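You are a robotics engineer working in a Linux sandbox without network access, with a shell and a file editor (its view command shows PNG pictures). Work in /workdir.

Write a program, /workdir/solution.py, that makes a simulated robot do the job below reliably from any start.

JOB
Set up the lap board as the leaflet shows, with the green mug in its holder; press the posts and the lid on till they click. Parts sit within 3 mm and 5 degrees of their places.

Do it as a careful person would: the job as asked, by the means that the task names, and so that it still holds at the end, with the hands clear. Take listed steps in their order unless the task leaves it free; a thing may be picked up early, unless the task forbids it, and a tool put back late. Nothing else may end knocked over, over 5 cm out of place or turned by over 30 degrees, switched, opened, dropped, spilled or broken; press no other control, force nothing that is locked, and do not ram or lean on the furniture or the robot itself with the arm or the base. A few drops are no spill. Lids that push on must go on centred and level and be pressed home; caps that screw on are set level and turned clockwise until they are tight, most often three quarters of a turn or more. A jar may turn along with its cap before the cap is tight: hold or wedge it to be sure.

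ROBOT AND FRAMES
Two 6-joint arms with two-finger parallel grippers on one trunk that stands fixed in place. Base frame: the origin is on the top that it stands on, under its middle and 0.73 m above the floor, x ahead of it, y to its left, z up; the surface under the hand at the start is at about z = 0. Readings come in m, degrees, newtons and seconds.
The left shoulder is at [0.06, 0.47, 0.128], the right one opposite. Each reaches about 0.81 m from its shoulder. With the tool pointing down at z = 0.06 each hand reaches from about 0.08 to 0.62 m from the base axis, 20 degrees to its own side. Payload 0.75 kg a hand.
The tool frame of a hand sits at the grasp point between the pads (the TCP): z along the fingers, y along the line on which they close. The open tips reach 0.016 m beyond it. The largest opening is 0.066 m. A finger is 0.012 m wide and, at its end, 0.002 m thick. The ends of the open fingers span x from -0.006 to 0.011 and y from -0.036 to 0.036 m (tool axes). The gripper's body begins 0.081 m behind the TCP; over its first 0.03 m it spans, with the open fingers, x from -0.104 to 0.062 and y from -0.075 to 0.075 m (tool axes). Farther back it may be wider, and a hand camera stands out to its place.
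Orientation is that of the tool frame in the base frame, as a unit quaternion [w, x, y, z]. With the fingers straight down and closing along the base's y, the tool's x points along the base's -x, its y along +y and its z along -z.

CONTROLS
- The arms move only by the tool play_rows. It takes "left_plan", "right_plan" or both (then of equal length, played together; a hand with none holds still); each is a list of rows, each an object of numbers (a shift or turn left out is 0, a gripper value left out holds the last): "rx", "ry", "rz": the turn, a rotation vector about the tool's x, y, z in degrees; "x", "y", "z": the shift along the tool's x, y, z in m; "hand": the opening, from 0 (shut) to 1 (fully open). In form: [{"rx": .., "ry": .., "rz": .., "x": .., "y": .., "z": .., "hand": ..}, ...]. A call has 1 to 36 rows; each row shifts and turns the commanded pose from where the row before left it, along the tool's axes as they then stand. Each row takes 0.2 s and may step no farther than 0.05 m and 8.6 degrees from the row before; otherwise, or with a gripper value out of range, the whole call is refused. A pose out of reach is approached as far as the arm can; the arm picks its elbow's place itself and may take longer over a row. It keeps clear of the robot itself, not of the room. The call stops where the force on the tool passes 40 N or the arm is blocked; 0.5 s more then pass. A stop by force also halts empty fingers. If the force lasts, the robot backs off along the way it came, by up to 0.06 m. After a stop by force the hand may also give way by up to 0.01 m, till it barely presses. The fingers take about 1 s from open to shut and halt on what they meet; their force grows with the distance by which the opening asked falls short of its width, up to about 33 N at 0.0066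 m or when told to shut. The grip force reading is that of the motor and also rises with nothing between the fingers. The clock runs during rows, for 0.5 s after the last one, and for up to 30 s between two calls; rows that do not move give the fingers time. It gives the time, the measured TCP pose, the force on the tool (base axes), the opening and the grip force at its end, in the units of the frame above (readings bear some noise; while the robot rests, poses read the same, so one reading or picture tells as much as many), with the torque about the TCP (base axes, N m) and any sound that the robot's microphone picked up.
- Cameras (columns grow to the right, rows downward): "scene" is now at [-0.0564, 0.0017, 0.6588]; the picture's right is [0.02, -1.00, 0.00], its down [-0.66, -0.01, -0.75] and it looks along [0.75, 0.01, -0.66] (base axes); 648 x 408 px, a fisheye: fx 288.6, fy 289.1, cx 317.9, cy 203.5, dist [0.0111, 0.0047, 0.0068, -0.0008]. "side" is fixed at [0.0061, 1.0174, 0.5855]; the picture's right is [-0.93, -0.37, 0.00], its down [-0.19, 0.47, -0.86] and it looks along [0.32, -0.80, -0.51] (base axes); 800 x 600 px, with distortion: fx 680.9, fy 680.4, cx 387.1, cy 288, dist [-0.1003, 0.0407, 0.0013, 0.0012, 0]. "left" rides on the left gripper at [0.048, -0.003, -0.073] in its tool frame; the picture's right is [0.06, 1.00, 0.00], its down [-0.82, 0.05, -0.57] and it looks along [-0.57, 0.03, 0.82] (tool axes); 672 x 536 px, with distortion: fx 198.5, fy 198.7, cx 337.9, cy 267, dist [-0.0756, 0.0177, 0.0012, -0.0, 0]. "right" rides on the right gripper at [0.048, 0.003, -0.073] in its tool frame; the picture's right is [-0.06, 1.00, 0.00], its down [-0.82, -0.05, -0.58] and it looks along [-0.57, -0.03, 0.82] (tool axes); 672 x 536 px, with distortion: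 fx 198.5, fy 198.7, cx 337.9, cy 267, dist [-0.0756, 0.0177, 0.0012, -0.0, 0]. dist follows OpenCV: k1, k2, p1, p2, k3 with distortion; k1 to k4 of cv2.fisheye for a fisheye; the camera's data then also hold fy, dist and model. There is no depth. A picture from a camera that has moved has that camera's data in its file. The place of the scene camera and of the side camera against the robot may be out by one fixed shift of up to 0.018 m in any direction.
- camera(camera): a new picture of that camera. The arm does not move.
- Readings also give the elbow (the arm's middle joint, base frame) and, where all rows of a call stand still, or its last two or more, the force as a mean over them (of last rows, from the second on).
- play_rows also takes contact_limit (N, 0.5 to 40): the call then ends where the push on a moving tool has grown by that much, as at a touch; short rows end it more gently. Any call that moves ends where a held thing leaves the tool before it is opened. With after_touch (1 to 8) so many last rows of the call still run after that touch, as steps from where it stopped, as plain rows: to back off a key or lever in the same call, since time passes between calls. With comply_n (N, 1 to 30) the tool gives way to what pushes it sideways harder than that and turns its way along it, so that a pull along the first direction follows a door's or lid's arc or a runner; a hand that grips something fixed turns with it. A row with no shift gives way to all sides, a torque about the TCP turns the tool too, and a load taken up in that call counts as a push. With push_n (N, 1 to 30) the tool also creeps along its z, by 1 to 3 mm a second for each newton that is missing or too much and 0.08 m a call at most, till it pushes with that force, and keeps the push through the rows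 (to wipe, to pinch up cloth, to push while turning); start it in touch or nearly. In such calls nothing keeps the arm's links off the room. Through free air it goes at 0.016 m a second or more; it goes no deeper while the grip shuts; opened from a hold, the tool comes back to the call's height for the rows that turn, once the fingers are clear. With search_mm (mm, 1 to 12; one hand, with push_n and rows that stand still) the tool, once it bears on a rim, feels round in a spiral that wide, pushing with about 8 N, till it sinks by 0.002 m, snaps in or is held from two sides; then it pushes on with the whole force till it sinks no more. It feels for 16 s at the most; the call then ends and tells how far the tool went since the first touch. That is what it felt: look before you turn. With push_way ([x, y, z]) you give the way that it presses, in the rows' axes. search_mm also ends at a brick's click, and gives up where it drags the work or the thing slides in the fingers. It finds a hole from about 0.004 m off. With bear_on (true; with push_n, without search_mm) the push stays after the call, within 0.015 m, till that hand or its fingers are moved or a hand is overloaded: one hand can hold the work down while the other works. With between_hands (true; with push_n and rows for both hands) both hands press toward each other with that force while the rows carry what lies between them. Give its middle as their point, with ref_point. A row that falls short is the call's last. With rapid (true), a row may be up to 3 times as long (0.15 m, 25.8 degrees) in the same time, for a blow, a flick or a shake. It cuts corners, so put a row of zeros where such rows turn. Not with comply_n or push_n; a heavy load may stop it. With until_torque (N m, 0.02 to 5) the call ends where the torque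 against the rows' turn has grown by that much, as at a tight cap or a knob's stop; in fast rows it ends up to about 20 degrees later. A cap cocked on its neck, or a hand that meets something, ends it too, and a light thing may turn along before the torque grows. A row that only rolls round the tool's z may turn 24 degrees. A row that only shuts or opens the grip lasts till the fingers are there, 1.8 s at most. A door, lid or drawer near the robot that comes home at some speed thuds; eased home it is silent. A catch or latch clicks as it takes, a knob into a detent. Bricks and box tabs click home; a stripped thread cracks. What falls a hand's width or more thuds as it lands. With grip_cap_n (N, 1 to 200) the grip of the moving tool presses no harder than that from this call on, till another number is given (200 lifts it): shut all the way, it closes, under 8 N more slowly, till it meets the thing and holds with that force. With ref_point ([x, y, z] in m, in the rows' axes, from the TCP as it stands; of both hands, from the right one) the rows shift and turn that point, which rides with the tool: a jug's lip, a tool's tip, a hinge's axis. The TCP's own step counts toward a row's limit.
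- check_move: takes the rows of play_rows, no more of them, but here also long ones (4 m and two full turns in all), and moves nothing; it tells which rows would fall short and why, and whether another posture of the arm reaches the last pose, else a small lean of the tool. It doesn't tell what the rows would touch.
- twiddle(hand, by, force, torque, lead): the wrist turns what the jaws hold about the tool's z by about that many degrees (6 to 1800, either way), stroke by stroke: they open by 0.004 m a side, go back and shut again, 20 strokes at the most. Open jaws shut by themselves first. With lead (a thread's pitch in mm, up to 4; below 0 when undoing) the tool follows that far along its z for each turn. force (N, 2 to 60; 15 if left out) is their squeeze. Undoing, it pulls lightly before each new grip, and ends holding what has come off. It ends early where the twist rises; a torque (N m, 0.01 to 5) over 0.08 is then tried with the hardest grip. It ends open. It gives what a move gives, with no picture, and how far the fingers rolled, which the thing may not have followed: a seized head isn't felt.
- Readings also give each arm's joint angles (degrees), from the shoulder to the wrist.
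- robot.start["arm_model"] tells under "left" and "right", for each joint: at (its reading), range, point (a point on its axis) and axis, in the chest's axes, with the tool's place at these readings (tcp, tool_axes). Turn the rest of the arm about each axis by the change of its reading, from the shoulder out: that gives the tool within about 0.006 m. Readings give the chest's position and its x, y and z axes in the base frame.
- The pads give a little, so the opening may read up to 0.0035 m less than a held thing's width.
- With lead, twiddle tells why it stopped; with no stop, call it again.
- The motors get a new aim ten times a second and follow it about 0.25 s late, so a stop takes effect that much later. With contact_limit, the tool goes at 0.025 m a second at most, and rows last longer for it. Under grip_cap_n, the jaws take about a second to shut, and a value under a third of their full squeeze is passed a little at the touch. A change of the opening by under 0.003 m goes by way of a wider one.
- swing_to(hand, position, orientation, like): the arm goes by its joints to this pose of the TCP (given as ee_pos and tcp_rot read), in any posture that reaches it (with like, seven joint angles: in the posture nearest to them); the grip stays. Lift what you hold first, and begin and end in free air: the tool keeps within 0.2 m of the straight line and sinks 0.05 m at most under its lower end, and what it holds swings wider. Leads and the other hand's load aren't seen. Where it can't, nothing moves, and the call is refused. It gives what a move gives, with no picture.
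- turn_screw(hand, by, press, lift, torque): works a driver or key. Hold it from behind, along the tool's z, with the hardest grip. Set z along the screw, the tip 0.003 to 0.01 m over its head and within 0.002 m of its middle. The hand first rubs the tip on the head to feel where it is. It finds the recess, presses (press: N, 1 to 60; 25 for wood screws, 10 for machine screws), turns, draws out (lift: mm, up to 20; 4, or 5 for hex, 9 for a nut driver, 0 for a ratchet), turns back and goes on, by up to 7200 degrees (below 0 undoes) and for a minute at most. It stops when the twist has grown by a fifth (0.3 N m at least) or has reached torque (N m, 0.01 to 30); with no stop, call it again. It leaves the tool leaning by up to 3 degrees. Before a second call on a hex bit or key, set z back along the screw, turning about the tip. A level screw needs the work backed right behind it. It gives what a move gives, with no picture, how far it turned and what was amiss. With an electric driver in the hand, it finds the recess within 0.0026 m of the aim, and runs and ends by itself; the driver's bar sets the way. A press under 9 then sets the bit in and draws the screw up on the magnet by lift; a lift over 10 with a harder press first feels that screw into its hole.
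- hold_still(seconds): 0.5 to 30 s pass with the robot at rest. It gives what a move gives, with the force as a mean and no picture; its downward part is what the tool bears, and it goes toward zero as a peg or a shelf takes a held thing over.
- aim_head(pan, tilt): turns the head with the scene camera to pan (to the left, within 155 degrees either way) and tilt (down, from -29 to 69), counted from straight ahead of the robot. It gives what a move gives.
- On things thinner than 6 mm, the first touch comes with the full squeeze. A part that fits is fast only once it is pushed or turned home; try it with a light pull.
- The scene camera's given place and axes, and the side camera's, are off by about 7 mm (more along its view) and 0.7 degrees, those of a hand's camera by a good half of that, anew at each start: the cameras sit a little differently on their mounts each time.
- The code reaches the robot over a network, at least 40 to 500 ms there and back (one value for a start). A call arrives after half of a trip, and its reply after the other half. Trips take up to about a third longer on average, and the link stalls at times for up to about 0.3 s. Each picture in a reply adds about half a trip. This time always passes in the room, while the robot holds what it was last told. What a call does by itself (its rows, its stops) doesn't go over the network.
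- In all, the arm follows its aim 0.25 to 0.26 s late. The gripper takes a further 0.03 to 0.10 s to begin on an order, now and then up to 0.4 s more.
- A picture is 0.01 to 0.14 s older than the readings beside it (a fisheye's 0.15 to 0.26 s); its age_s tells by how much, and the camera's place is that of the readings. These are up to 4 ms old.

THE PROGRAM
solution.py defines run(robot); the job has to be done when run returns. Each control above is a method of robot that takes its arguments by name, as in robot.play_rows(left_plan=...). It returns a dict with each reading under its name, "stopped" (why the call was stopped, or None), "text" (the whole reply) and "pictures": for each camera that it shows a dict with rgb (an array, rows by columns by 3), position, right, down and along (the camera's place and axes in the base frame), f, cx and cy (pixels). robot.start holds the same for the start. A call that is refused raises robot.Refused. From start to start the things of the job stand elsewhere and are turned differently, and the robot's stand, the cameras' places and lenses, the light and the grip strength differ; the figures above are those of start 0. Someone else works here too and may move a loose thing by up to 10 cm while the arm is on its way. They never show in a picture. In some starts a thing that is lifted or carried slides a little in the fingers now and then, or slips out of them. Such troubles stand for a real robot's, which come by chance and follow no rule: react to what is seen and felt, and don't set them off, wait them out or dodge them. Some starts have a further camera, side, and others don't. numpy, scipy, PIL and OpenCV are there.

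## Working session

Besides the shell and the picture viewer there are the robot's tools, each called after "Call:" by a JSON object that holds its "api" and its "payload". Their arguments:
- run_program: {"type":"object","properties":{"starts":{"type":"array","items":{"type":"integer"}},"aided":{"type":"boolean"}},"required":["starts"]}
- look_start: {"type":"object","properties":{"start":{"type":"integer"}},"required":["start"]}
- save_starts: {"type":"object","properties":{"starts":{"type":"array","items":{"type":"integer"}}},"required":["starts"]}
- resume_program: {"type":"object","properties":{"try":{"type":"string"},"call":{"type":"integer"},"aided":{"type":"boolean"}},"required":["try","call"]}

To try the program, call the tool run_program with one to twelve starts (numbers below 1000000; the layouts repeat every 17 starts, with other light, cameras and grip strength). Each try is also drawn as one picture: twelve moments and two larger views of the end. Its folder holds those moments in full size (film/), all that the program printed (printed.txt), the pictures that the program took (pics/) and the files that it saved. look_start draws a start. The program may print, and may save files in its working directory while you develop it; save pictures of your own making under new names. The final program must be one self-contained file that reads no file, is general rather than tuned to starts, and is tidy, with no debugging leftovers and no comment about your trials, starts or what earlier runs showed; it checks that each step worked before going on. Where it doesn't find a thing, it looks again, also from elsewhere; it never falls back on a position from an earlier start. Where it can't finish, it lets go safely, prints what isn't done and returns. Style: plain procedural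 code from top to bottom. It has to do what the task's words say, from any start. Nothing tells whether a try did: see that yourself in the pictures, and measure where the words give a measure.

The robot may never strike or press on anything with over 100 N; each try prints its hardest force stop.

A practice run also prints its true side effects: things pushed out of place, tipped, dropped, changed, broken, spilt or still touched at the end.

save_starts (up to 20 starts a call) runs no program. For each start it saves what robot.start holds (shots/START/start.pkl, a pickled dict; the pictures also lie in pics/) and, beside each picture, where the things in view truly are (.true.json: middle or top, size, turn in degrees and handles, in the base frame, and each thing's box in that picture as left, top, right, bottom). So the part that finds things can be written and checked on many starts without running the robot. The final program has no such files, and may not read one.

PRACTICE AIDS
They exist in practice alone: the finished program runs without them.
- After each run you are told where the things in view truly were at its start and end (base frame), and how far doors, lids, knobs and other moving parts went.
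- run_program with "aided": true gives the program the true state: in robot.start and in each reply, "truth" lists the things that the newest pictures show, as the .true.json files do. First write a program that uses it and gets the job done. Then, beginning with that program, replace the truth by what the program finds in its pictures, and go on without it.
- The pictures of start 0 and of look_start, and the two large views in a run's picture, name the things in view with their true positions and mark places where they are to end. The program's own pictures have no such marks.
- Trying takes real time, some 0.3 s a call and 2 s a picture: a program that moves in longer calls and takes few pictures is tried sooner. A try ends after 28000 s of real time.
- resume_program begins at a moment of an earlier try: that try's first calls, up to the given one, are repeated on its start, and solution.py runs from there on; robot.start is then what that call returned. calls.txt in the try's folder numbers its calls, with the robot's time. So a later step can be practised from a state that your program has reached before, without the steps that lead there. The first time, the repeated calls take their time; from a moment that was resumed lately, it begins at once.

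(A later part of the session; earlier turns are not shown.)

```bash
cd /workdir; cat src/d_vision.py src/e_plan.py
```

```text
# ---------------------------------------------------------------- pictures

TABLE = np.stack(np.meshgrid(np.arange(-50., 710, 4), np.arange(-640., 641, 4), 0.), -1).reshape(-1, 3)


def project(view, points):
    """The pixels of points that are given in the camera's frame."""
    lens, k = view.lens, view.lens['dist']
    x, y, z = np.moveaxis(points, -1, 0)
    if lens['model'] == 'fisheye':
        r = np.hypot(x, y) + 1e-9
        t = np.arctan2(r, z)
        scale = t * np.polyval([k[3], k[2], k[1], k[0], 1], t * t) / r
        u, v = x * scale, y * scale
    else:
        x, y = x / np.maximum(z, 0.1), y / np.maximum(z, 0.1)
        r2 = np.minimum(x * x + y * y, 9)
        scale = np.polyval([k[4], k[1], k[0], 1], r2) + 2 * (k[2] * y + k[3] * x) * (r2 < 9)
        u, v = x * scale + k[3] * r2, y * scale + k[2] * r2
    return np.stack([u * lens['f'] + lens['cx'], v * lens['fy'] + lens['cy']], -1)


def in_picture(view, pixels):
    return ((pixels > 6) & (pixels < np.array(view.image.shape[1::-1]) - 7)).all(-1)


def nearest(view, pixels):
    """Rows and columns for indexing a picture."""
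    whole = np.clip(pixels + 0.5, 0, np.array(view.image.shape[1::-1]) - 1).astype(int)
    return whole[..., 1], whole[..., 0]


def paint(view, mask, points):
    """Marks the pixels that the hull of some points in the room covers."""
    points = apply(inv(view.T), points)
    pixels = project(view, points[unit(points)[:, 2] > 0.25])
    if len(pixels) > 2:
        cv2.fillConvexPoly(mask, cv2.convexHull(np.round(pixels).astype(np.int32)), 1)


def balanced(rgb, first):
    """A picture with its brightness and colour cast evened out. The cast is followed from the robot's black parts
    to the greys in the same camera's first picture, and on to the greys in this one."""
    first, now = (np.vstack([each[::4, ::4].reshape(-1, 3), PALETTE]) for each in (first, rgb))
    cast = unit(np.median(unit(first[(first.min(1) > 15) & (first.max(1) < 60)]), 0))
    for pixels, tolerance in ((first, 0.1), (first, 0.05), (now, 0.07), (now, 0.04)):
        pixels = pixels[(pixels.min(1) > 60) & (pixels.max(1) < 245)]
        off = norm(unit(pixels) - cast, axis=1)
        greys = pixels[off <= max(tolerance, off.min())]
        cast = unit(np.median(unit(greys), 0))
    return np.float32(rgb * unit(PALETTE[0]) / cast * 130 / np.clip(np.percentile(greys.mean(1), 35), 95, 170))


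def make_view(picture, first, T, balls, arm):
    """Rates each pixel of a picture for each colour and masks the robot."""
    image = balanced(picture['rgb'], first['rgb'])
    hue, saturation, value = cv2.split(cv2.cvtColor(image, cv2.COLOR_RGB2HSV))
    like = np.ones((len(RGB),) + hue.shape, np.float32)
    like[COLOUR.black] = ramp(value, 85, 50)
    like[COLOUR.white] = ramp(value, 90, 200) * ramp(saturation, 0.33, 0.15)
    for name, (middle, tolerance, least, most) in HUES.items():
        like[getattr(COLOUR, name)] = (ramp(abs((hue - middle + 180) % 360 - 180), 1.6 * tolerance, tolerance)
                                       * ramp(saturation, least - 0.06, least + 0.06)
                                       * ramp(saturation, most + 0.08, most) * ramp(value, 25, 45))
    like[COLOUR.white] *= 1 - like[COLOUR.green]
    view = Record(lens=picture, T=T, image=image, like=like, arm=arm, robot=np.zeros(hue.shape, np.uint8))
    globe = unit(np.array(list(np.ndindex(3, 3, 3))) - 1.)
    for middle, radius in zip(*balls):
        paint(view, view.robot, middle + globe * (radius + 12))
    for x, y, a, b, radius, foot, top in FIXTURES[:-1]:
        paint(view, view.robot, swept('', [(radius, foot), (radius, top)], (x, y), (a, b), 16)[1].reshape(-1, 3))
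    return view


def facing(shape, T):
    """A mesh in the camera's frame: corners, faces, their normals, and planes (below 0: facing the camera)."""
    corners = apply(T, shape.corners)
    quads = corners[shape.faces]
    normals = np.cross(quads[:, 2] - quads[:, 0], quads[:, 3] - quads[:, 1])
    return corners, quads, normals, dot(normals, quads.mean(1))


def cast_rays(rays, bodies):
    """How far each ray goes, the colour that it meets, and on which of the bodies."""
    depth, colour, owner = np.full(len(rays), 9000.), np.zeros(len(rays), int), np.full(len(rays), -1)
    for body, (shape, T) in enumerate(bodies):
        ways = unit(apply(T, shape.corners))
        middle = unit(ways.mean(0))
        cone = (ways @ middle).min()
        near = np.flatnonzero(rays @ middle >= (cone if cone > 0.1 else -1))
        if not len(near):
            continue
        _, quads, normals, planes = facing(shape, T)
        front = np.flatnonzero(planes < -1e-6)
        sides = np.cross(quads[front], np.roll(quads[front], -1, 1))
        i, j = np.nonzero((rays[near] @ sides[:, 1].T <= 0) & (rays[near] @ sides[:, 3].T <= 0))
        inside = (dot(rays[near[i], None], sides[j, ::2]) <= 1e-9).all(1)
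        i, j = near[i[inside]], front[j[inside]]
        far = planes[j] / np.minimum(dot(rays[i], normals[j]), -1e-9)
        np.minimum.at(depth, i, far)
        first = far <= depth[i]
        colour[i[first]], owner[i[first]] = shape.colours[j[first]], body
    return depth, colour, owner


def outline(view, bodies):
    """Points on the first body's visible outline: where on the body, which way is out, and the colours in and out."""
    shape, T = bodies[0]
    focal = view.lens['f']
    corners, quads, _, planes = facing(shape, T)
    shown = ((planes < -1e-6) & (shape.colours != COLOUR.unseen))[shape.edges[:, 2:]]
    edges = np.vstack([shape.edges[shown[:, 0] & ~shown[:, 1]][:, :3],
                       shape.edges[shown[:, 1] & ~shown[:, 0]][:, [0, 1, 3]]])
    lengths = norm(unit(corners[edges[:, 0]]) - unit(corners[edges[:, 1]]), axis=1) * focal
    ends = np.cumsum(lengths)
    marks = np.arange(0.5, lengths.sum(), np.clip(lengths.sum() / 200, 1.5, 4))
    which = np.searchsorted(ends, marks)
    a, b = corners[edges[which, 0]], corners[edges[which, 1]]
    share = (ends[which] - marks) / lengths[which]
    weight_a, weight_b = share * norm(b, axis=1), (1 - share) * norm(a, axis=1)
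    points = (a * weight_a[:, None] + b * weight_b[:, None]) / (weight_a + weight_b)[:, None]
    out = unit(np.cross(a, b))
    out *= -np.sign(dot(out, quads[edges[which, 2]].mean(1)))[:, None]
    pixels = project(view, points)
    rays = np.vstack([unit(points) + out * step / focal for step in (-0.7, 1.2, 3)])
    depth, colour, owner = (found.reshape(3, -1) for found in cast_rays(rays, bodies))
    own = shape.colours[edges[which, 2]]
    ways = unit(project(view, points + 0.1 * unit(b - a)) - pixels)[:, ::-1] * [1, -1]
    ways *= np.sign(dot(ways, project(view, points + 0.1 * out) - pixels))[:, None]
    seen = (in_picture(view, pixels) & (points[:, 2] > 10) & (view.robot[nearest(view, pixels)] == 0)
            & (owner[0] == 0) & (colour[0] == own) & (colour[1] != own) & (colour[2] == colour[1])
            & (depth[1:] > norm(points, axis=1) - 4).all(0))
    return apply(inv(T), points)[seen], ways[seen], own[seen], colour[1, seen]


def cut_across(view, pixels, ways, steps):
    """The lines that go by some steps along a way from each pixel, and the picture's colours on them."""
    lines = pixels[:, None] + steps[:, None] * ways[:, None]
    aside = ways[:, None, ::-1] * [1, -1]
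    return lines, sum(cv2.remap(view.image, (lines + k * aside).astype(np.float32), None, cv2.INTER_LINEAR,
                                borderMode=cv2.BORDER_REPLICATE) for k in (-1, 0, 1)) / 3


def find_edges(view, pixels, ways, inner, outer, reach):
    """How far out from each pixel the picture has an edge between the two colours, and how much that counts."""
    steps = np.arange(-reach - 3, reach + 3.1, 0.5)
    lines, colours = cut_across(view, pixels, ways, steps)
    by_light = (inner <= COLOUR.black) | (outer == COLOUR.black)
    contrast = unit(np.where(by_light[:, None], PALETTE[inner] - PALETTE[outer],
                             unit(PALETTE[inner]) - unit(PALETTE[outer])))
    level = dot(colours, contrast[:, None])
    fall = np.where(by_light[:, None], (level[:, 4:-6] - level[:, 6:-4]) / 2, level[:, 3:-7] - level[:, 7:-3])
    like = view.like[(inner[:, None],) + nearest(view, lines)]
    fitting = ramp(np.maximum(like[:, :-10], like[:, 3:-7]), 0, 0.4) * (1 - 0.7 * like[:, 10:] * ~by_light[:, None])
    # Steel mirrors any colour, and black plastic that is seen at a glance mirrors some of what lies behind it.
    steel, black, value = inner == COLOUR.steel, inner == COLOUR.black, colours.max(-1) + 1
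    fall[steel] = 0.35 * norm(colours[steel, 4:-6] - colours[steel, 6:-4], axis=-1)
    fitting[black] = np.maximum(fitting, ramp(value[:, :-10] / value[:, 10:], 0.85, 0.55))[black]
    merit = (fall * fitting)[:, 1:-1] * (fall[:, 1:-1] >= fall[:, :-2]) * (fall[:, 1:-1] > fall[:, 2:])
    steps, each = steps[6:-6], np.arange(len(pixels))
    best = np.argmax(np.sqrt(np.maximum(merit, 0)) * np.exp(-0.5 * (steps / reach) ** 2), 1)
    near = colours[each[:, None], best[:, None] + np.arange(1, 12)]
    change = dot(near[:, :-2] - near[:, 2:], unit(near[:, 2] - near[:, 8])[:, None])
    peak = change.max(1)
    change = np.maximum(change - 0.45 * peak[:, None], 0)
    shift = steps[best] + change @ np.arange(-2, 2.1, 0.5) / (change.sum(1) + 1e-9)
    return shift, (merit[each, best] > 3.2) * np.clip(peak / 45, 0.3, 1) * np.where(steel, 0.1, 1)


def fit_outline(view, shape, T, others, about, spread, reach):
    """Moves a mesh from pose T until its outline lies on the picture's edges. spread tells how far it may
    shift and turn in the frame about, and reach how many pixels off the edges may lie at first.
    The fit tells the count of outline points in sight, the share of them that lie on edges, and by its glint
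    how clearly the steel shows; that is below 0 if the picture is blank where the steel should be."""
    to_camera = inv(view.T)
    others = [(other, to_camera @ at) for other, at in others]
    before, after = to_camera @ about, inv(about) @ T
    prior = np.diag(1 / np.r_[spread, 0.2] ** 2)
    x = np.zeros(7)
    for reach in [r for r in (60, 45, 32, 24, 18, 13, 10, 7, 5, 4, 3, 2, 2) if r <= reach]:
        points, ways, inner, outer = outline(view, [(shape, before @ pose(*x[:6]) @ after)] + others)
        if len(points) < 12:
            return Record(T=T, share=0, count=0, score=0, glint=0)
        nudged = x[:6] + 0.01 * np.vstack([np.zeros(6), np.eye(6)])
        pixels = project(view, apply(before @ pose(*nudged.T) @ after, points))
        shift, weight = find_edges(view, pixels[0], ways, inner, outer, reach)
        slopes = np.c_[dot(pixels[1:] - pixels[0], ways).T / 0.01, np.ones(len(points))]
        miss = shift - x[6]
        for _ in range(6):
            trust = weight / (1 + (miss / (reach / 4)) ** 2) / (0.4 + reach / 5) ** 2
            firmness = slopes.T @ (slopes * trust[:, None]) + prior
            step = np.linalg.solve(firmness, slopes.T @ (trust * (shift - x[6])) - prior @ x)
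            miss = shift - x[6] - slopes @ step
        x += step
    worth = np.where(inner == COLOUR.steel, 0.15, 1)
    met, count = worth @ ((weight > 0) & (abs(miss) < 1.2)), worth.sum()
    colours = cut_across(view, pixels[0], ways, np.arange(-3.5, 3.6, 0.5))[1]
    glints = ramp(norm(colours[:, 4:] - colours[:, :-4], axis=-1).max(1), 6, 20) - 0.5
    view.shown = pixels[0], weight, miss  #dbg
    return Record(T=about @ pose(*x[:6]) @ after, share=met / count, count=count, score=met / (count + 8),
                  glint=glints[inner == COLOUR.steel].sum(), firmness=firmness)


def score(fit):
    return fit.score


def beats(fit, other, margin):
    """Tells whether a fit is clearly better than another, and not just because less of its outline shows."""
    return fit.share > other.share + margin and fit.share * fit.count > other.share * other.count


def stances(kind, lying):
    """The ways in which a thing can rest on a level surface at the origin."""
    if lying:
        tips = [(tip, yaw) for tip in kind.lying for yaw in range(0, 360 if tip < 180 else 1, 10)]
    else:
        tips = [(0, yaw) for yaw in range(0, kind.period or 1, 10)]
    turned = [pose(rz=yaw) @ pose(ry=tip) for tip, yaw in tips]
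    return [pose(z=-apply(T, kind.shape.corners)[:, 2].min() * lying) @ T for T in turned]


def sightings(view, kind, poses, spots, taken):
    """Puts each of the poses on each of the spots, and gives those, best first, that have most of the
    thing's colour inside its outline and least around it. Pixels that are taken count for neither."""
    like = view.like[kind.colour] * (taken == 0)
    compass = unit(np.array([(np.cos(a), np.sin(a)) for a in np.radians(range(0, 360, 30))]))
    scores, found = [], []
    for T in poses:
        marks = apply(T, kind.marks)
        chosen = spots - marks.mean(0) * [1, 1, 0]
        pixels = project(view, apply(inv(view.T), chosen + marks[0]))
        chosen = chosen[in_picture(view, pixels) & (like[nearest(view, pixels)] > 0.45)]
        chosen = np.random.default_rng(0).permutation(chosen)[:30000 // len(poses)]
        pixels = project(view, apply(inv(view.T), chosen[:, None] + marks))
        hull = np.take_along_axis(pixels, (pixels @ compass.T).argmax(1)[..., None], 1)
        hull += 3.5 * compass + 0.08 * (hull - hull.mean(1, keepdims=True))
        around = np.hstack([hull + share * (np.roll(hull, 1, 1) - hull) for share in (0, 0.33, 0.67)])
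        lengths = np.tile(norm(np.roll(hull, 1, 1) - hull, axis=-1), 3)
        pixels += 1.2 * unit(pixels.mean(1, keepdims=True) - pixels)
        scores.append(like[nearest(view, pixels)].mean(1) - dot(like[nearest(view, around)], lengths) / lengths.sum(1))
        found.append(np.tile(T, (len(chosen), 1, 1)))
        found[-1][:, :3, 3] += chosen
    scores, found = np.concatenate(scores), np.concatenate(found)
    places = apply(found, kind.marks[:4])
    best = []
    while len(best) < 8 and len(scores) and scores.max() > 0.12:
        best.append(found[scores.argmax()])
        scores[norm(places - places[scores.argmax()], axis=-1).max(1) < 0.25 * norm(np.ptp(kind.marks, axis=0))] = 0
    return best


# ---------------------------------------------------------------- planning

def grips(height, tilts, radius=0, lean=0, bearings=(0,), along=0):
    """Tool poses in a part's frame that pinch it across its middle or, with a radius, across its wall."""
    return np.array([pose(rz=bearing) @ pose(along, radius, height, rx=-lean) @ pose(rz=flip) @ pose(ry=180 - tilt)
                     @ pose(*-PINCH) for bearing in bearings for flip in (0, 180)[:2 if radius or along else 1]
                     for tilt in range(-tilts, tilts + 1, 5)])


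def part(grips, width, opening, depth, base='board', seat=TOP, click=0, play=0, wobble=(1, 6, 1)):
    """How a part is handled: its grips and their width, the opening to come with, how deep it goes in, what it
    is set on and how high, the hardest push (N) for its click, how far off the middle it may be let go where
    nothing centres it, and how far it may turn in the fingers."""
    release = max(width + 10, 21)
    return Record(**locals())


PARTS = dict(
    pad=part(grips(10, 55), 58, 66, 5, play=2),
    post=part(grips(38, 130), 20, 44, 12, click=22),
    ring=part(grips(8, 35, 42.6, bearings=(35, 60, 85)), 9, 30, 22, seat=76, wobble=(4, 4, 4)),
    mug=part(grips(110, 45, 39, 4), 3, 24, 64, seat=29, play=1.2, wobble=(4, 4, 6)),
    lid=part(grips(19, 40), 24, 46, 8, 'mug', 118, click=30),
    straw=part(grips(172, 110), 8, 34, 145, 'lid', -114),
    cup=part(grips(26, 140), 39, 60, 9, play=2),
    bowl=part(grips(31, 35, 51, 15), 3, 24, 8, play=1.3, wobble=(4, 4, 6)),
    spoon=part(np.vstack([grips(17, 60, along=x) for x in (-20, 10, 25, 39)] + [grips(12, 60, along=64)]),
               26, 38, 8, play=1.3))
MUG_BY_FOOT = part(pose(z=3, ry=90) @ grips(0, 30), 64, 66, 0)

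PARKED = np.array([0, -30, 90, 0, 108, 0.])


def box_gaps(points, boxes):
    """How far points lie outside the nearest of some rounded boxes."""
    gaps = np.inf
    for x, y, a, b, radius, foot, top in boxes:
        along, across = abs(points[..., 0] - x) - a, abs(points[..., 1] - y) - b
        aside = np.hypot(np.maximum(along, 0), np.maximum(across, 0)) - radius
        over = np.maximum(points[..., 2] - top, foot - points[..., 2])
        gaps = np.minimum(gaps, np.hypot(np.maximum(aside, 0), np.maximum(over, 0))
                          + np.minimum(np.maximum(aside, over), 0))
    return gaps


def room(w, middles, radii, but, ease):
    """The least gap between some balls and everything but one thing. Gaps under fingertips count ease times."""
    ease = np.where(radii < 4, ease, 1)
    gaps = box_gaps(middles, np.vstack([FIXTURES, BEYOND])) - radii
    gaps = np.minimum(gaps, (middles[..., 2] - radii) * ease)
    for thing in w.things:
        if thing is not but:
            gap = box_gaps(apply(inv(thing.T), middles), thing.kind.bulk) - radii
            gaps = np.minimum(gaps, gap * ease if thing.name == 'board' else gap)
    return gaps.min(-1)


def clearance(w, arm, q, opening, but=None, load=None, ease=1):
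    """The least gap around the arm at joint angles q, with the points of its load in the tool's frame."""
    middles, radii = arm_balls(arm, np.stack([q, q - arm.offsets]), opening)
    (middles, as_read), radii = middles[..., :-3, :], radii[:-3]
    allowed = (box_gaps(apply(inv(arm.stand), as_read), KEEP_OUT) - radii).min(-1)
    if load is not None:
        middles = np.concatenate([middles, apply(tool(arm, q), load)], -2)
        radii = np.r_[radii, np.full(len(load), 4)]
    return np.minimum(room(w, middles, radii, but, ease), 2 * allowed + 2)


def load_of(arm):
    return apply(arm.hold, arm.held.kind.skin) if arm.held else None


def effort(w, arm, poses, rise, opening, but, slack=0):
    """How awkward it is to come down by rise on each of some tool poses; infinite where it can't be done.
    A lying straw is so thin that the fingertips must be let go down to the table."""
    heights = np.linspace(7 * (but.name == 'straw'), rise, 3)
    q = np.stack([solve_joints(arm, pose(z=z) @ poses) for z in heights], -2)
    spare = leeway(arm, q).min(-1) + min(slack, 3)
    able = (spare > 0) & (np.ptp(q, axis=-2).max(-1) < 70) & (abs(q[..., 0, 0]) < 125)
    able &= norm(apply(poses, [0, 0, -HAND])[..., 0, :2] - shoulder(arm)[:2], axis=-1) > 105
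    cost = np.full(able.shape, np.inf)
    if able.any():
        gap = clearance(w, arm, q[able], opening, but, ease=5).min(-1) + slack
        q, tilt = q[able][:, 0], angle(poses[able][:, :3, 2], [0, 0, -1])
        cost[able] = (np.where(gap > 2, (18 / np.maximum(gap, 2)) ** 2, np.inf) + 6 / (spare[able] + 1.5)
                      + (q[:, 3] / 70) ** 2 + (q[:, 5] / 200) ** 2 + (tilt / 25) ** 2
                      + sum(6 * ramp(norm(q - failed, axis=1), 40, 10) for failed in arm.failures))
    return cost


def symmetries(thing):
    return pose(rz=np.arange(0, 360, thing.kind.period or 10))


def fallen(T):
    return T[2, 2] < 0.7


def pick_opening(thing, T):
    """A fallen part may lie close to others, and a touch can't tip it."""
    return thing.part.release if fallen(T) else thing.part.opening


def way_in(thing, T):
    """The pose of a part, drawn out to where the hand comes down for it: before the mouth of a fallen mug."""
    return T @ pose(z=30) if thing.part is PARTS['mug'] and fallen(T) else T


def pick_rise(thing):
    return 70 if thing.name in ('post', 'straw') else 50


def in_sight(arm, hold):
    """Tells whether the hand camera sees the foot of a part that is held in this way."""
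    return angle(unit(apply(inv(arm.mount) @ hold, [0, 0, -10])[..., 0, :]), [0, 0, 1]) < 54


def pick_effort(w, arm, thing, T, held):
    """How awkward some grips are on a part at the pose T.
    When a fallen part can't be had otherwise, the fingers may wedge in beside it."""
    slack = 4 * np.clip(len(arm.failures) - 1, 0, 2) * (T is thing.T and fallen(T))
    return np.max([effort(w, arm, each @ held, pick_rise(thing), pick_opening(thing, T), thing, slack)
                   for each in np.unique([T, way_in(thing, T)], axis=0)], 0)


def least_effort(w, thing, T):
    held = symmetries(thing)[:, None] @ thing.part.grips
    return min(pick_effort(w, arm, thing, T, held).min() for arm in w.arms)


def plan_move(w, arm, thing, start, goal):
    """The cost of moving a part with this arm, and the tool's pose on the part for it."""
    part = thing.part
    held = symmetries(thing)[:, None] @ part.grips
    placing = effort(w, arm, goal @ held, part.depth + 20, part.release, thing).min(0)
    held, placing = held[:, placing < np.inf], placing[placing < np.inf]
    if not len(placing):
        return np.inf, None
    aslant = abs(start @ held)[..., 2, 1] - abs(held[..., 2, 1]) > 0.15
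    lever = norm(apply(held, PINCH)[..., 0, :2], axis=-1)
    skewed = (abs(inv(held)[..., 1, 3]) > 20) & (abs(held[..., 2, 0]) > 0.53)
    cost = (pick_effort(w, arm, thing, start, held) + placing + 50 * aslant + 40 * skewed
            + 8 * ~in_sight(arm, inv(held)) + (lever / 35) ** 4 + (held[..., 2, 0] > 0.05))
    return cost.min(), held[np.unravel_index(cost.argmin(), cost.shape)] if cost.min() < np.inf else None


def least_cost(w, thing, start, goal):
    return min(plan_move(w, arm, thing, start, goal)[0] for arm in w.arms)


def handiest(w, things, goal):
    """The least cost of moving one of some parts to a goal, with the arm and the part for it."""
    options = [(plan_move(w, arm, thing, thing.T, goal)[0], arm, thing) for thing in things for arm in w.arms]
    return min(options, key=lambda option: option[0])


def prospect(w, thing, start, goal):
    """Roughly what it costs to get a part to its goal, be it in one move or in more."""
    picking = least_effort(w, thing, start)
    return min(least_cost(w, thing, start, goal), picking + 100) if picking < np.inf else np.inf


def raised(arm, q, rise):
    """Joint angles with the tool that much higher, drawn in and tipped as far as the arm needs."""
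    T = pose(z=rise) @ tool(arm, q)
    wrist = apply(T, [0, 0, -HAND])[0] - shoulder(arm)
    most = np.sqrt(max(595 ** 2 - wrist[2] ** 2, 200 ** 2))
    T[:2, 3] -= unit(wrist[:2]) * (norm(wrist[:2]) - np.clip(norm(wrist[:2]), 140, most))
    return np.clip(solve_joints(arm, T), LOWEST + arm.offsets, HIGHEST + arm.offsets)


def between(arm, a, b, step):
    """Joint angles from a (left out) to b, by which the tool moves step mm, or a fifth as many degrees, at most."""
    way = tool(arm, np.linspace(a, b, 9))
    changes = unpose(inv(way[:-1]) @ way[1:]).reshape(8, 2, 3)
    length = max((norm(changes, axis=-1) * [8, 44]).max(), abs(b - a).max() * 5)
    return np.linspace(a, b, int(length / step) + 2)[1:]


def plan_path(w, arm, goal):
    """The corners of a clear way to the joint angles goal."""
    start, load = joints(arm), load_of(arm)
    ends = []
    for q in (start, goal):
        ends += [q] + [raised(arm, q, rise) for rise in (35, 70, 120, 190)] + [np.r_[q[0], PARKED[1:5], q[5]]]
    ends = np.array(ends)
    here, there = clearance(w, arm, ends[[0, 6]], arm.opening, arm.held, load)
    allowed = min(8, here - 2, max(there - 2, -3))
    costs = np.zeros((12, 12))
    for i, j in zip(*np.triu_indices(12, 1)):
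        if i < 6 <= j or i in (0, 6):
            way = between(arm, ends[i], ends[j], 25)
            gaps = clearance(w, arm, way, arm.opening, arm.held, load)
            costs[i, j] = 6 + len(way) + (np.maximum(35 - gaps, 0) ** 2).sum() / 30 if gaps.min() > allowed else np.inf
    total = costs[0, :6, None] + costs[:6, 6:] + costs[6, 6:]
    if total.min() == np.inf:
        raise Trouble('there is no clear way for the %s arm' % arm.name)
    i, j = np.unravel_index(total.argmin(), total.shape)
    return [ends[k] for k in dict.fromkeys([i, 6 + j, 6]) if k]
```

```bash
cd /workdir; cat src/f_motion.py src/g_look.py
```

```text
# ---------------------------------------------------------------- moving

# For each joint: N mm per degree, and the degrees by which friction holds it back.
STIFFNESS = np.radians([77, 225, 215, 47, 80, 47]) * 1000
STICTION = np.array([0.24, 0.58, 0.44, 0.08, 0.13, 0.27])


def read(w, reply):
    """Takes in a reply: the joint angles, refined by the finer reading of the TCP, the openings and clicks."""
    for arm in w.arms:
        side = SIDES[arm.name]
        q = np.delete(reply[arm.name + '_joint angles'], 2) * [-side, 1, 1, -side, 1, -side]
        slopes = jacobian(arm, q, [0, 0, 0])[:3]
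        miss = apply(arm.stand, np.multiply(reply[arm.name + '_ee_pos'], 1000))[0] - tool(arm, q)[:3, 3]
        arm.reading = q + slopes.T @ np.linalg.solve(slopes @ slopes.T + 3 * np.eye(3), miss)
        arm.opening = reply[arm.name + '_opening'] * 1000
        arm.force = np.array(reply[arm.name + '_ft_force'])
    w.clicked |= 'snap' in reply['text'] or 'click' in reply['text']


def sag(arm, q):
    """How far the arm's weight draws the joints from their command."""
    upper, fore, hand = np.sin(np.radians(np.cumsum(q[[1, 2, 4]]) + [11, 0, 0]))
    return arm.bias + [0, 0.85 * upper + 0.55 * fore + 0.07 * hand, 0.55 * fore + 0.07 * hand, 0, 0.2 * hand, 0]


def guess_command(arm):
    """At the start and after a stop, the command from which rows count is only roughly known."""
    arm.command, arm.anchored = arm.reading - sag(arm, arm.reading), False


def anchor(w, arm):
    """Sets the command to a known pose where the arm is."""
    guess_command(arm)
    T = inv(arm.stand) @ tool(arm, arm.command)
    with suppress(w.robot.Refused):
        read(w, w.robot.swing_to(hand=arm.name, position=(T[:3, 3] / 1000).tolist(),
                                 orientation=np.roll(Rotation.from_matrix(T[:3, :3]).as_quat(), 1).tolist()))
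        arm.anchored = True


def send(w, arm, rows, **options):
    reply = w.robot.play_rows(**{arm.name + '_plan': rows}, **options)
    read(w, reply)
    if reply['stopped'] or 'out of reach' in reply['text']:
        guess_command(arm)
        raise Trouble(reply['stopped'] or 'the %s arm fell short' % arm.name)


def play(w, arm, commands):
    """Takes the command through a list of joint angles."""
    commands = np.vstack([between(arm, a, b, 45) for a, b in zip([arm.command] + commands, commands)])
    for some in np.array_split(commands, (len(commands) + 35) // 36):
        poses = tool(arm, np.vstack([arm.command, some]))
        steps = unpose(inv(poses[:-1]) @ poses[1:]) / [1000, 1000, 1000, 1, 1, 1]
        send(w, arm, [dict(zip(('x', 'y', 'z', 'rx', 'ry', 'rz'), step)) for step in steps.tolist()])
        arm.command = some[-1]


def follow(w, arm, way, free=True):
    """Moves through a list of joint angles, leading by sag and friction. In free air it learns from the miss."""
    leads = STICTION * np.clip(np.diff([joints(arm), *way], axis=0) / 0.04, -1, 1)
    play(w, arm, [q - arm.offsets - sag(arm, q) + lead for q, lead in zip(way, leads)])
    arm.bias = np.clip(arm.bias + free * 0.35 * np.clip(joints(arm) - way[-1], -1, 1), -2, 2)


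def glide(w, arm, T, step=12, free=True):
    """Moves the tool in a straight line to the pose T, slowing down towards it."""
    now = tool(arm)
    change = unpose(inv(now) @ T)
    count = int(max(norm(change[:3]) / step, norm(change[3:]) / 3)) + 2
    shares = 1 - np.linspace(1, 0, count + 1)[1:] ** 1.5
    follow(w, arm, solve_joints(arm, now @ pose(*np.outer(change, shares))), free)


def travel(w, arm, goal):
    """Moves to the joint angles goal by a clear way."""
    if not arm.anchored and clearance(w, arm, joints(arm), arm.opening, arm.held) > 30:
        anchor(w, arm)
    corners = [joints(arm)] + plan_path(w, arm, goal)
    way = np.vstack([between(arm, a, b, 30 if arm.held else 40) for a, b in zip(corners, corners[1:])])
    follow(w, arm, way)


def settle(w, arm, T, point, tolerance):
    """Nudges the tool until a point of it is where the pose T has it. The wrist alone makes fine corrections."""
    scale = np.array([tolerance, tolerance, 1.6, 1.2, 1.2, 1.5])
    for allowed in [1] * 5 + [1.2, 1.4, 1.6, 1.8, 2, 2.5, 3]:
        q, now = joints(arm), tool(arm)
        miss = np.r_[(apply(T, point) - apply(now, point))[0], unpose(T @ inv(now))[3:]] / scale
        if max(norm(miss[:2]), abs(miss[2:]).max()) < allowed:
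            return
        if arm.force[2] > 13 or norm(arm.force) > 25:
            break
        slopes = jacobian(arm, q, point) / scale[:, None]
        step = np.r_[0, 0, 0, np.linalg.lstsq(slopes[:, 3:], miss, rcond=None)[0]]
        if abs(miss - slopes @ step).max() > 0.8 * allowed:
            step = np.linalg.solve(slopes.T @ slopes + 0.05 * np.eye(6), slopes.T @ miss)
        follow(w, arm, q + np.outer([0.5, 0.9], step))
    raise Trouble('the %s hand does not get to its place' % arm.name)


def press(w, arm, T, point, forces):
    """Bears down on a point of the tool, which is held up at the pose T, with one force (N) after the other."""
    q = solve_joints(arm, T)
    give = np.degrees(jacobian(arm, q, point)[2]) / STIFFNESS
    play(w, arm, [q - arm.offsets - sag(arm, q) - force * give for force in forces])


def set_fingers(w, arm, opening):
    send(w, arm, [{'hand': min(opening / 66, 1)}])


def rise(w, arm, height):
    follow(w, arm, [raised(arm, joints(arm), z) for z in np.linspace(0, height, int(height / 15) + 2)[1:]])


def park(w, arm):
    if abs(joints(arm) - PARKED).max() > 12:
        travel(w, arm, PARKED)


# ---------------------------------------------------------------- finding things

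NOWHERE = pose(-9000, 0, -9000)
IN_BLOCK = pose(z=5)


def camera_pose(picture):
    turn = Rotation.from_matrix(np.transpose([picture['right'], picture['down'], picture['along']]))
    return pose(*np.multiply(picture['position'], 1000), *turn.as_rotvec(degrees=True))


def look(w, arm=None):
    """A view from an arm's camera, or from the scene camera."""
    read(w, w.robot.hold_still(seconds=0.5))
    name = arm.name if arm else 'scene'
    picture = w.robot.camera(camera=name)['pictures'][name]
    balls = [arm_balls(other, joints(other), other.opening) for other in w.arms if other is not arm]
    balls = [np.concatenate(each) for each in zip(*balls)]
    T = tool(arm) @ arm.mount if arm else camera_pose(picture) @ w.scene_error
    return make_view(picture, w.robot.start['pictures'][name], T, balls, arm)


def fit_thing(w, view, thing, T, about, spread, reach):
    others = [(other.kind.shape, other.T) for other in w.things if other is not thing]
    if view.arm:
        others.append((fingers(view.arm.opening), tool(view.arm)))
    return fit_outline(view, thing.kind.shape, T, others, about, spread, reach)


def fit_resting(w, view, thing, T, point=(0, 0, 0), doubt=10):
    """Fits a thing that rests within about doubt of the pose T, truest at the given point of it.
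    It keeps its tilt and its height; the fit's rise tells how much higher it seemed to be."""
    about = pose(*apply(T, point)[0])
    far = norm(about[:3, 3] - view.T[:3, 3])
    reach = np.clip(doubt * (4 if thing.name in ('board', 'leaflet') else 1) * view.lens['f'] / far, 5, 18)
    tilt = 1 if thing.name == 'straw' else 0.3
    fit = fit_thing(w, view, thing, T, about, [doubt, doubt, 0.6 + far / 250, tilt, tilt, doubt], reach)
    x, y, fit.rise, _, _, yaw = unpose(inv(about) @ fit.T @ inv(T) @ about)
    fit.T = about @ pose(x, y, rz=yaw if thing.kind.period or T[2, 2] < 0.99 else 0) @ inv(about) @ T
    return fit


def shift(w, thing, T):
    """Notes a thing's new pose, and takes along what stands on it."""
    for other in w.things:
        if other.on is thing:
            shift(w, other, T @ inv(thing.T) @ other.T)
    thing.T = T


def named(w, name):
    return next(thing for thing in w.things if thing.name == name)


def apart(A, B):
    """How far two poses lie apart, seen from above."""
    return norm(A[:2, 3] - B[:2, 3])


def end_for_end(thing, T):
    """The pose T turned half round the middle of the thing's main colour, which looks much the same."""
    middle = pose(*apply(T, (thing.kind.marks.min(0) + thing.kind.marks.max(0)) / 2)[0])
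    return middle @ pose(rz=180) @ inv(middle) @ T


def mistaken(thing, T, other):
    """Tells whether a thing at the pose T would lie largely inside another one of its colour."""
    gaps = box_gaps(apply(inv(other.T) @ T, thing.kind.marks), other.kind.bulk)
    return other.kind.colour == thing.kind.colour and np.median(gaps) < 2


def search(w, view, thing, lying):
    """Fits of a thing, upright or lying, wherever a view shows its colour and no other thing accounts for it."""
    if thing.name == 'straw' and not lying:
        fit = fit_resting(w, view, thing, named(w, 'block').T @ IN_BLOCK)
        fit.T = named(w, 'block').T @ IN_BLOCK
        return [fit]
    taken, spots = view.robot.copy(), TABLE.copy()
    if view.arm:
        for corners in np.split(fingers(view.arm.opening).corners, 2):
            paint(view, taken, apply(tool(view.arm), corners))
    for other in w.things:
        if other is not thing and (other.name == 'leaflet' or other.kind.colour == thing.kind.colour):
            paint(view, taken, apply(other.T, other.kind.shape.corners))
        elif other is not thing and other.name in ('board', 'block'):
            spots[box_gaps(apply(inv(other.T), TABLE + [0, 0, 9]), other.kind.bulk) < 0, 2] = other.kind.bulk[0, 6]
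    poses = stances(thing.kind, lying)
    found = sightings(view, thing.kind, poses[:3] + poses[-2:] if thing.name == 'leaflet' else poses, spots, taken)
    if lying or thing.name in ('board', 'spoon'):
        found += [end_for_end(thing, T) for T in found]
    fits = [fit_resting(w, view, thing, T, thing.kind.marks.mean(0)) for T in found]
    return [fit for fit in fits if not any(mistaken(thing, fit.T, other) for other in w.things if other is not thing)]


def locate(w, view, thing, point=(0, 0, 0), least=0.7):
    """A thing's pose in a view, be it where it was or elsewhere; None if the view doesn't show it."""
    fits = [fit_resting(w, view, thing, thing.T, point)]
    if fits[0].share < 0.75:
        fits += [fit_resting(w, view, thing, thing.goal, point)] + search(w, view, thing, False)
        if thing.kind.lying and max(fit.share for fit in fits) < (0.7 if thing.goal is NOWHERE else 0.93):
            fits += search(w, view, thing, True)
    best = max(fits, key=score)
    if thing.name == 'spoon' or thing.name == 'post' and fallen(best.T):
        turned = fit_resting(w, view, thing, end_for_end(thing, best.T), point)
        best = turned if turned.glint > best.glint and turned.share > least else best
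    if view.arm and 0.3 < best.share < 0.8 and thing.part:
        askew = fit_thing(w, view, thing, best.T, pose(*apply(best.T, point)[0]), [8] * 6, 18)
        best = askew if askew.score > best.score + 0.15 else best
    return best.T if best.share > least else None


def track(w, view, thing, point=(0, 0, 0), doubt=3):
    """Measures a thing anew in a hand's view, and tells whether it is still there, as far as that shows.
    Things rest at known heights, so a height that seems to be off is put down to the arm."""
    fit = fit_resting(w, view, thing, thing.T, point, doubt)
    if fit.share > 0.7 and fit.count > 20:
        shift(w, thing, fit.T)
        view.T, view.arm.stand = pose(z=-fit.rise) @ [view.T, view.arm.stand]
    return fit.share > 0.4 or fit.count < 25


def track_base(w, view, base, point):
    """Measures the board, and what stands on it as a base, near a point of the base."""
    board = named(w, 'board')
    if base.on:
        track(w, view, board, apply(inv(board.T) @ base.T, point) * [1, 1, 0])
    if not track(w, view, base, point):
        raise Trouble('the %s is not where it was' % base.name)


def survey(w):
    """Follows up with the scene camera whatever is missing or has been moved.
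    Missing things get a second turn, by when it is known what stands before them."""
    view = look(w)
    for thing in w.things + [thing for thing in w.things if thing.T is NOWHERE]:
        fit = fit_resting(w, view, thing, thing.T)
        if thing.T is NOWHERE or fit.count > 20 and fit.share < (0.3 if thing.on else 0.6):
            T = locate(w, view, thing, least=0.85 if thing.on else 0.7)
            if T is not None and apart(T, thing.T if thing.on else thing.missed) > 20:
                shift(w, thing, T)
                thing.on = None
        elif fit.share > 0.7 and not thing.on and apart(fit.T, thing.T) > 8 and thing.name != 'straw':
            shift(w, thing, fit.T)


def hunt(w, thing):
    """Looks for a missing thing with the hand cameras, from all over the table."""
    for least in (0.7, 0.5):
        for arm in w.arms:
            for waist in (35, -10, -50, -85):
                travel(w, arm, np.array([waist * SIDES[arm.name], 0, 70, 0, 95, 0]))
                T = locate(w, look(w, arm), thing, least=least)
                if T is not None:
                    shift(w, thing, T)
                    park(w, arm)
                    return
            park(w, arm)
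    raise Trouble('the %s is nowhere to be seen' % thing.name)


# ---------------------------------------------------------------- calibration

def viewpoints(w, arm, count):
    """Joint angles from which the hand camera sees the whole board, as unlike each other as may be."""
    middle = named(w, 'board').T[:3, 3]
    x, y, _ = middle - shoulder(arm)
    aside, tilt, roll, far = np.reshape(np.meshgrid([0, -15, 15, -30, 30], [30, 0, 15, 45], [0, -60, 60],
                                                    [220, 180, 260]), (4, -1))
    q = solve_joints(arm, pose(*middle, rz=np.degrees(np.arctan2(y, x))) @ pose(rx=aside) @ pose(ry=180 - tilt)
                     @ pose(z=-far, rz=roll))
    q = q[(leeway(arm, q) > 5) & (clearance(w, arm, q, 66) > 70)]
    if len(q) < count:
        raise Trouble('there is no room to look at the board')
    chosen = [q[0]]
    while len(chosen) < count:
        chosen.append(q[norm((q[:, None] - chosen) * [1, 1, 1, 1, 1, 0.5], axis=-1).min(1).argmax()])
    return chosen[:1] + sorted(chosen[1:], key=lambda q: q[5])


def measurement(view, fit, about):
    """A fitted pose in the camera's frame, with the weights for its errors."""
    doubt = 4 * inv(fit.firmness)[:6, :6] + np.diag([0.28, 0.28, 0.28, 0.14, 0.14, 0.14]) ** 2
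    return Record(T=inv(view.T) @ fit.T @ about, weights=inv(np.linalg.cholesky(doubt)))


def measure_board(w, view):
    """The board's pose in a view whose own pose may be well off."""
    board = named(w, 'board')
    fit = fit_thing(w, view, board, board.T, board.T, [30, 30, 15, 5, 5, 8], 45 if view.arm else 13)
    if fit.share < 0.75:
        fit = max([fit_thing(w, view, board, board.T @ pose(x, y), board.T, [30, 30, 15, 5, 5, 8], 24)
                   for x in (-30, 0, 30) for y in (-30, 0, 30)], key=score)
    fit = fit_thing(w, view, board, fit.T, fit.T, [30, 30, 30, 8, 8, 8], 4)
    return measurement(view, fit, pose()) if fit.share > 0.75 else None


def measure_fingers(view):
    """The pose of the point between the open fingers in the hand camera's frame."""
    T = tool(view.arm)
    fit = fit_outline(view, fingers(view.arm.opening), T, [], T @ pose(*PINCH), [6, 6, 6, 1, 1, 1], 18)
    return measurement(view, fit, pose(*PINCH)) if fit.share > 0.75 else None


def adjust(w, shots):
    """Finds the joints' offsets, the arms' stands, the cameras' mounts and the board's pose that explain the
    shots best. Tells the worst error that is left, in standard deviations."""
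    board = named(w, 'board')
    level = pose(*unpose(board.T) * [1, 1, 0, 0, 0, 1])
    spread = np.array([[1.5, 0.6, 0.8, 4, 2, 5], [4, 4, 4, 0.4, 0.4, 0.4], [6, 4, 1, 0.4, 0.4, 0]] * 2
                      + [[12, 12, 12, 0.7, 0.7, 0.7], [99, 99, 0.3, 0.02, 0.02, 20]])

    def errors(x):
        rows = x.reshape(8, 6) * spread
        for arm, (offsets, mount, stand) in zip(w.arms, (rows[:3], rows[3:6])):
            arm.offsets, arm.mount = offsets, pose(*mount) @ arm.given_mount
            arm.stand = pose(*shoulder(arm)) @ pose(*stand) @ pose(*-shoulder(arm))
        w.scene_error, board.T = pose(*rows[6]), level @ pose(*rows[7])
        misses = [x]
        for arm, reading, target, seen in shots:
            camera = tool(arm, reading + arm.offsets) @ arm.mount if arm else reading @ w.scene_error
            expected = inv(arm.mount) @ pose(*PINCH) if target == 'fingers' else inv(camera) @ board.T
            misses.append(seen.weights @ unpose(inv(seen.T) @ expected))
        return np.concatenate(misses)

    misses = errors(least_squares(errors, np.zeros(48), method='lm', xtol=1e-4, ftol=1e-4).x)
    board.T = pose(*unpose(board.T) * [1, 1, 0, 0, 0, 1])
    return abs(misses).max()


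def calibrate(w):
    """Looks at the board with all cameras to learn where the arms and the cameras truly are."""
    if named(w, 'board').T is NOWHERE:
        hunt(w, named(w, 'board'))
    view = look(w)
    shots = [(None, camera_pose(view.lens), 'board', measure_board(w, view))]
    for arm in w.arms:
        for q in viewpoints(w, arm, 6):
            travel(w, arm, q)
            view = look(w, arm)
            shots += [(arm, arm.reading, 'board', measure_board(w, view)),
                      (arm, arm.reading, 'fingers', measure_fingers(view))]
            shots = [shot for shot in shots if shot[3]]
            if adjust(w, shots) > 8:
                adjust(w, [])
                raise Trouble('the views of the board disagree')
        targets = [target for by, _, target, _ in shots if by is arm]
        if targets.count('board') < 4 or 'fingers' not in targets:
            raise Trouble('the %s camera did not see the board well' % arm.name)
        park(w, arm)
    for thing in w.things:
        if thing.name not in ('board', 'leaflet'):
            thing.T = NOWHERE
    w.calibrated = True
```

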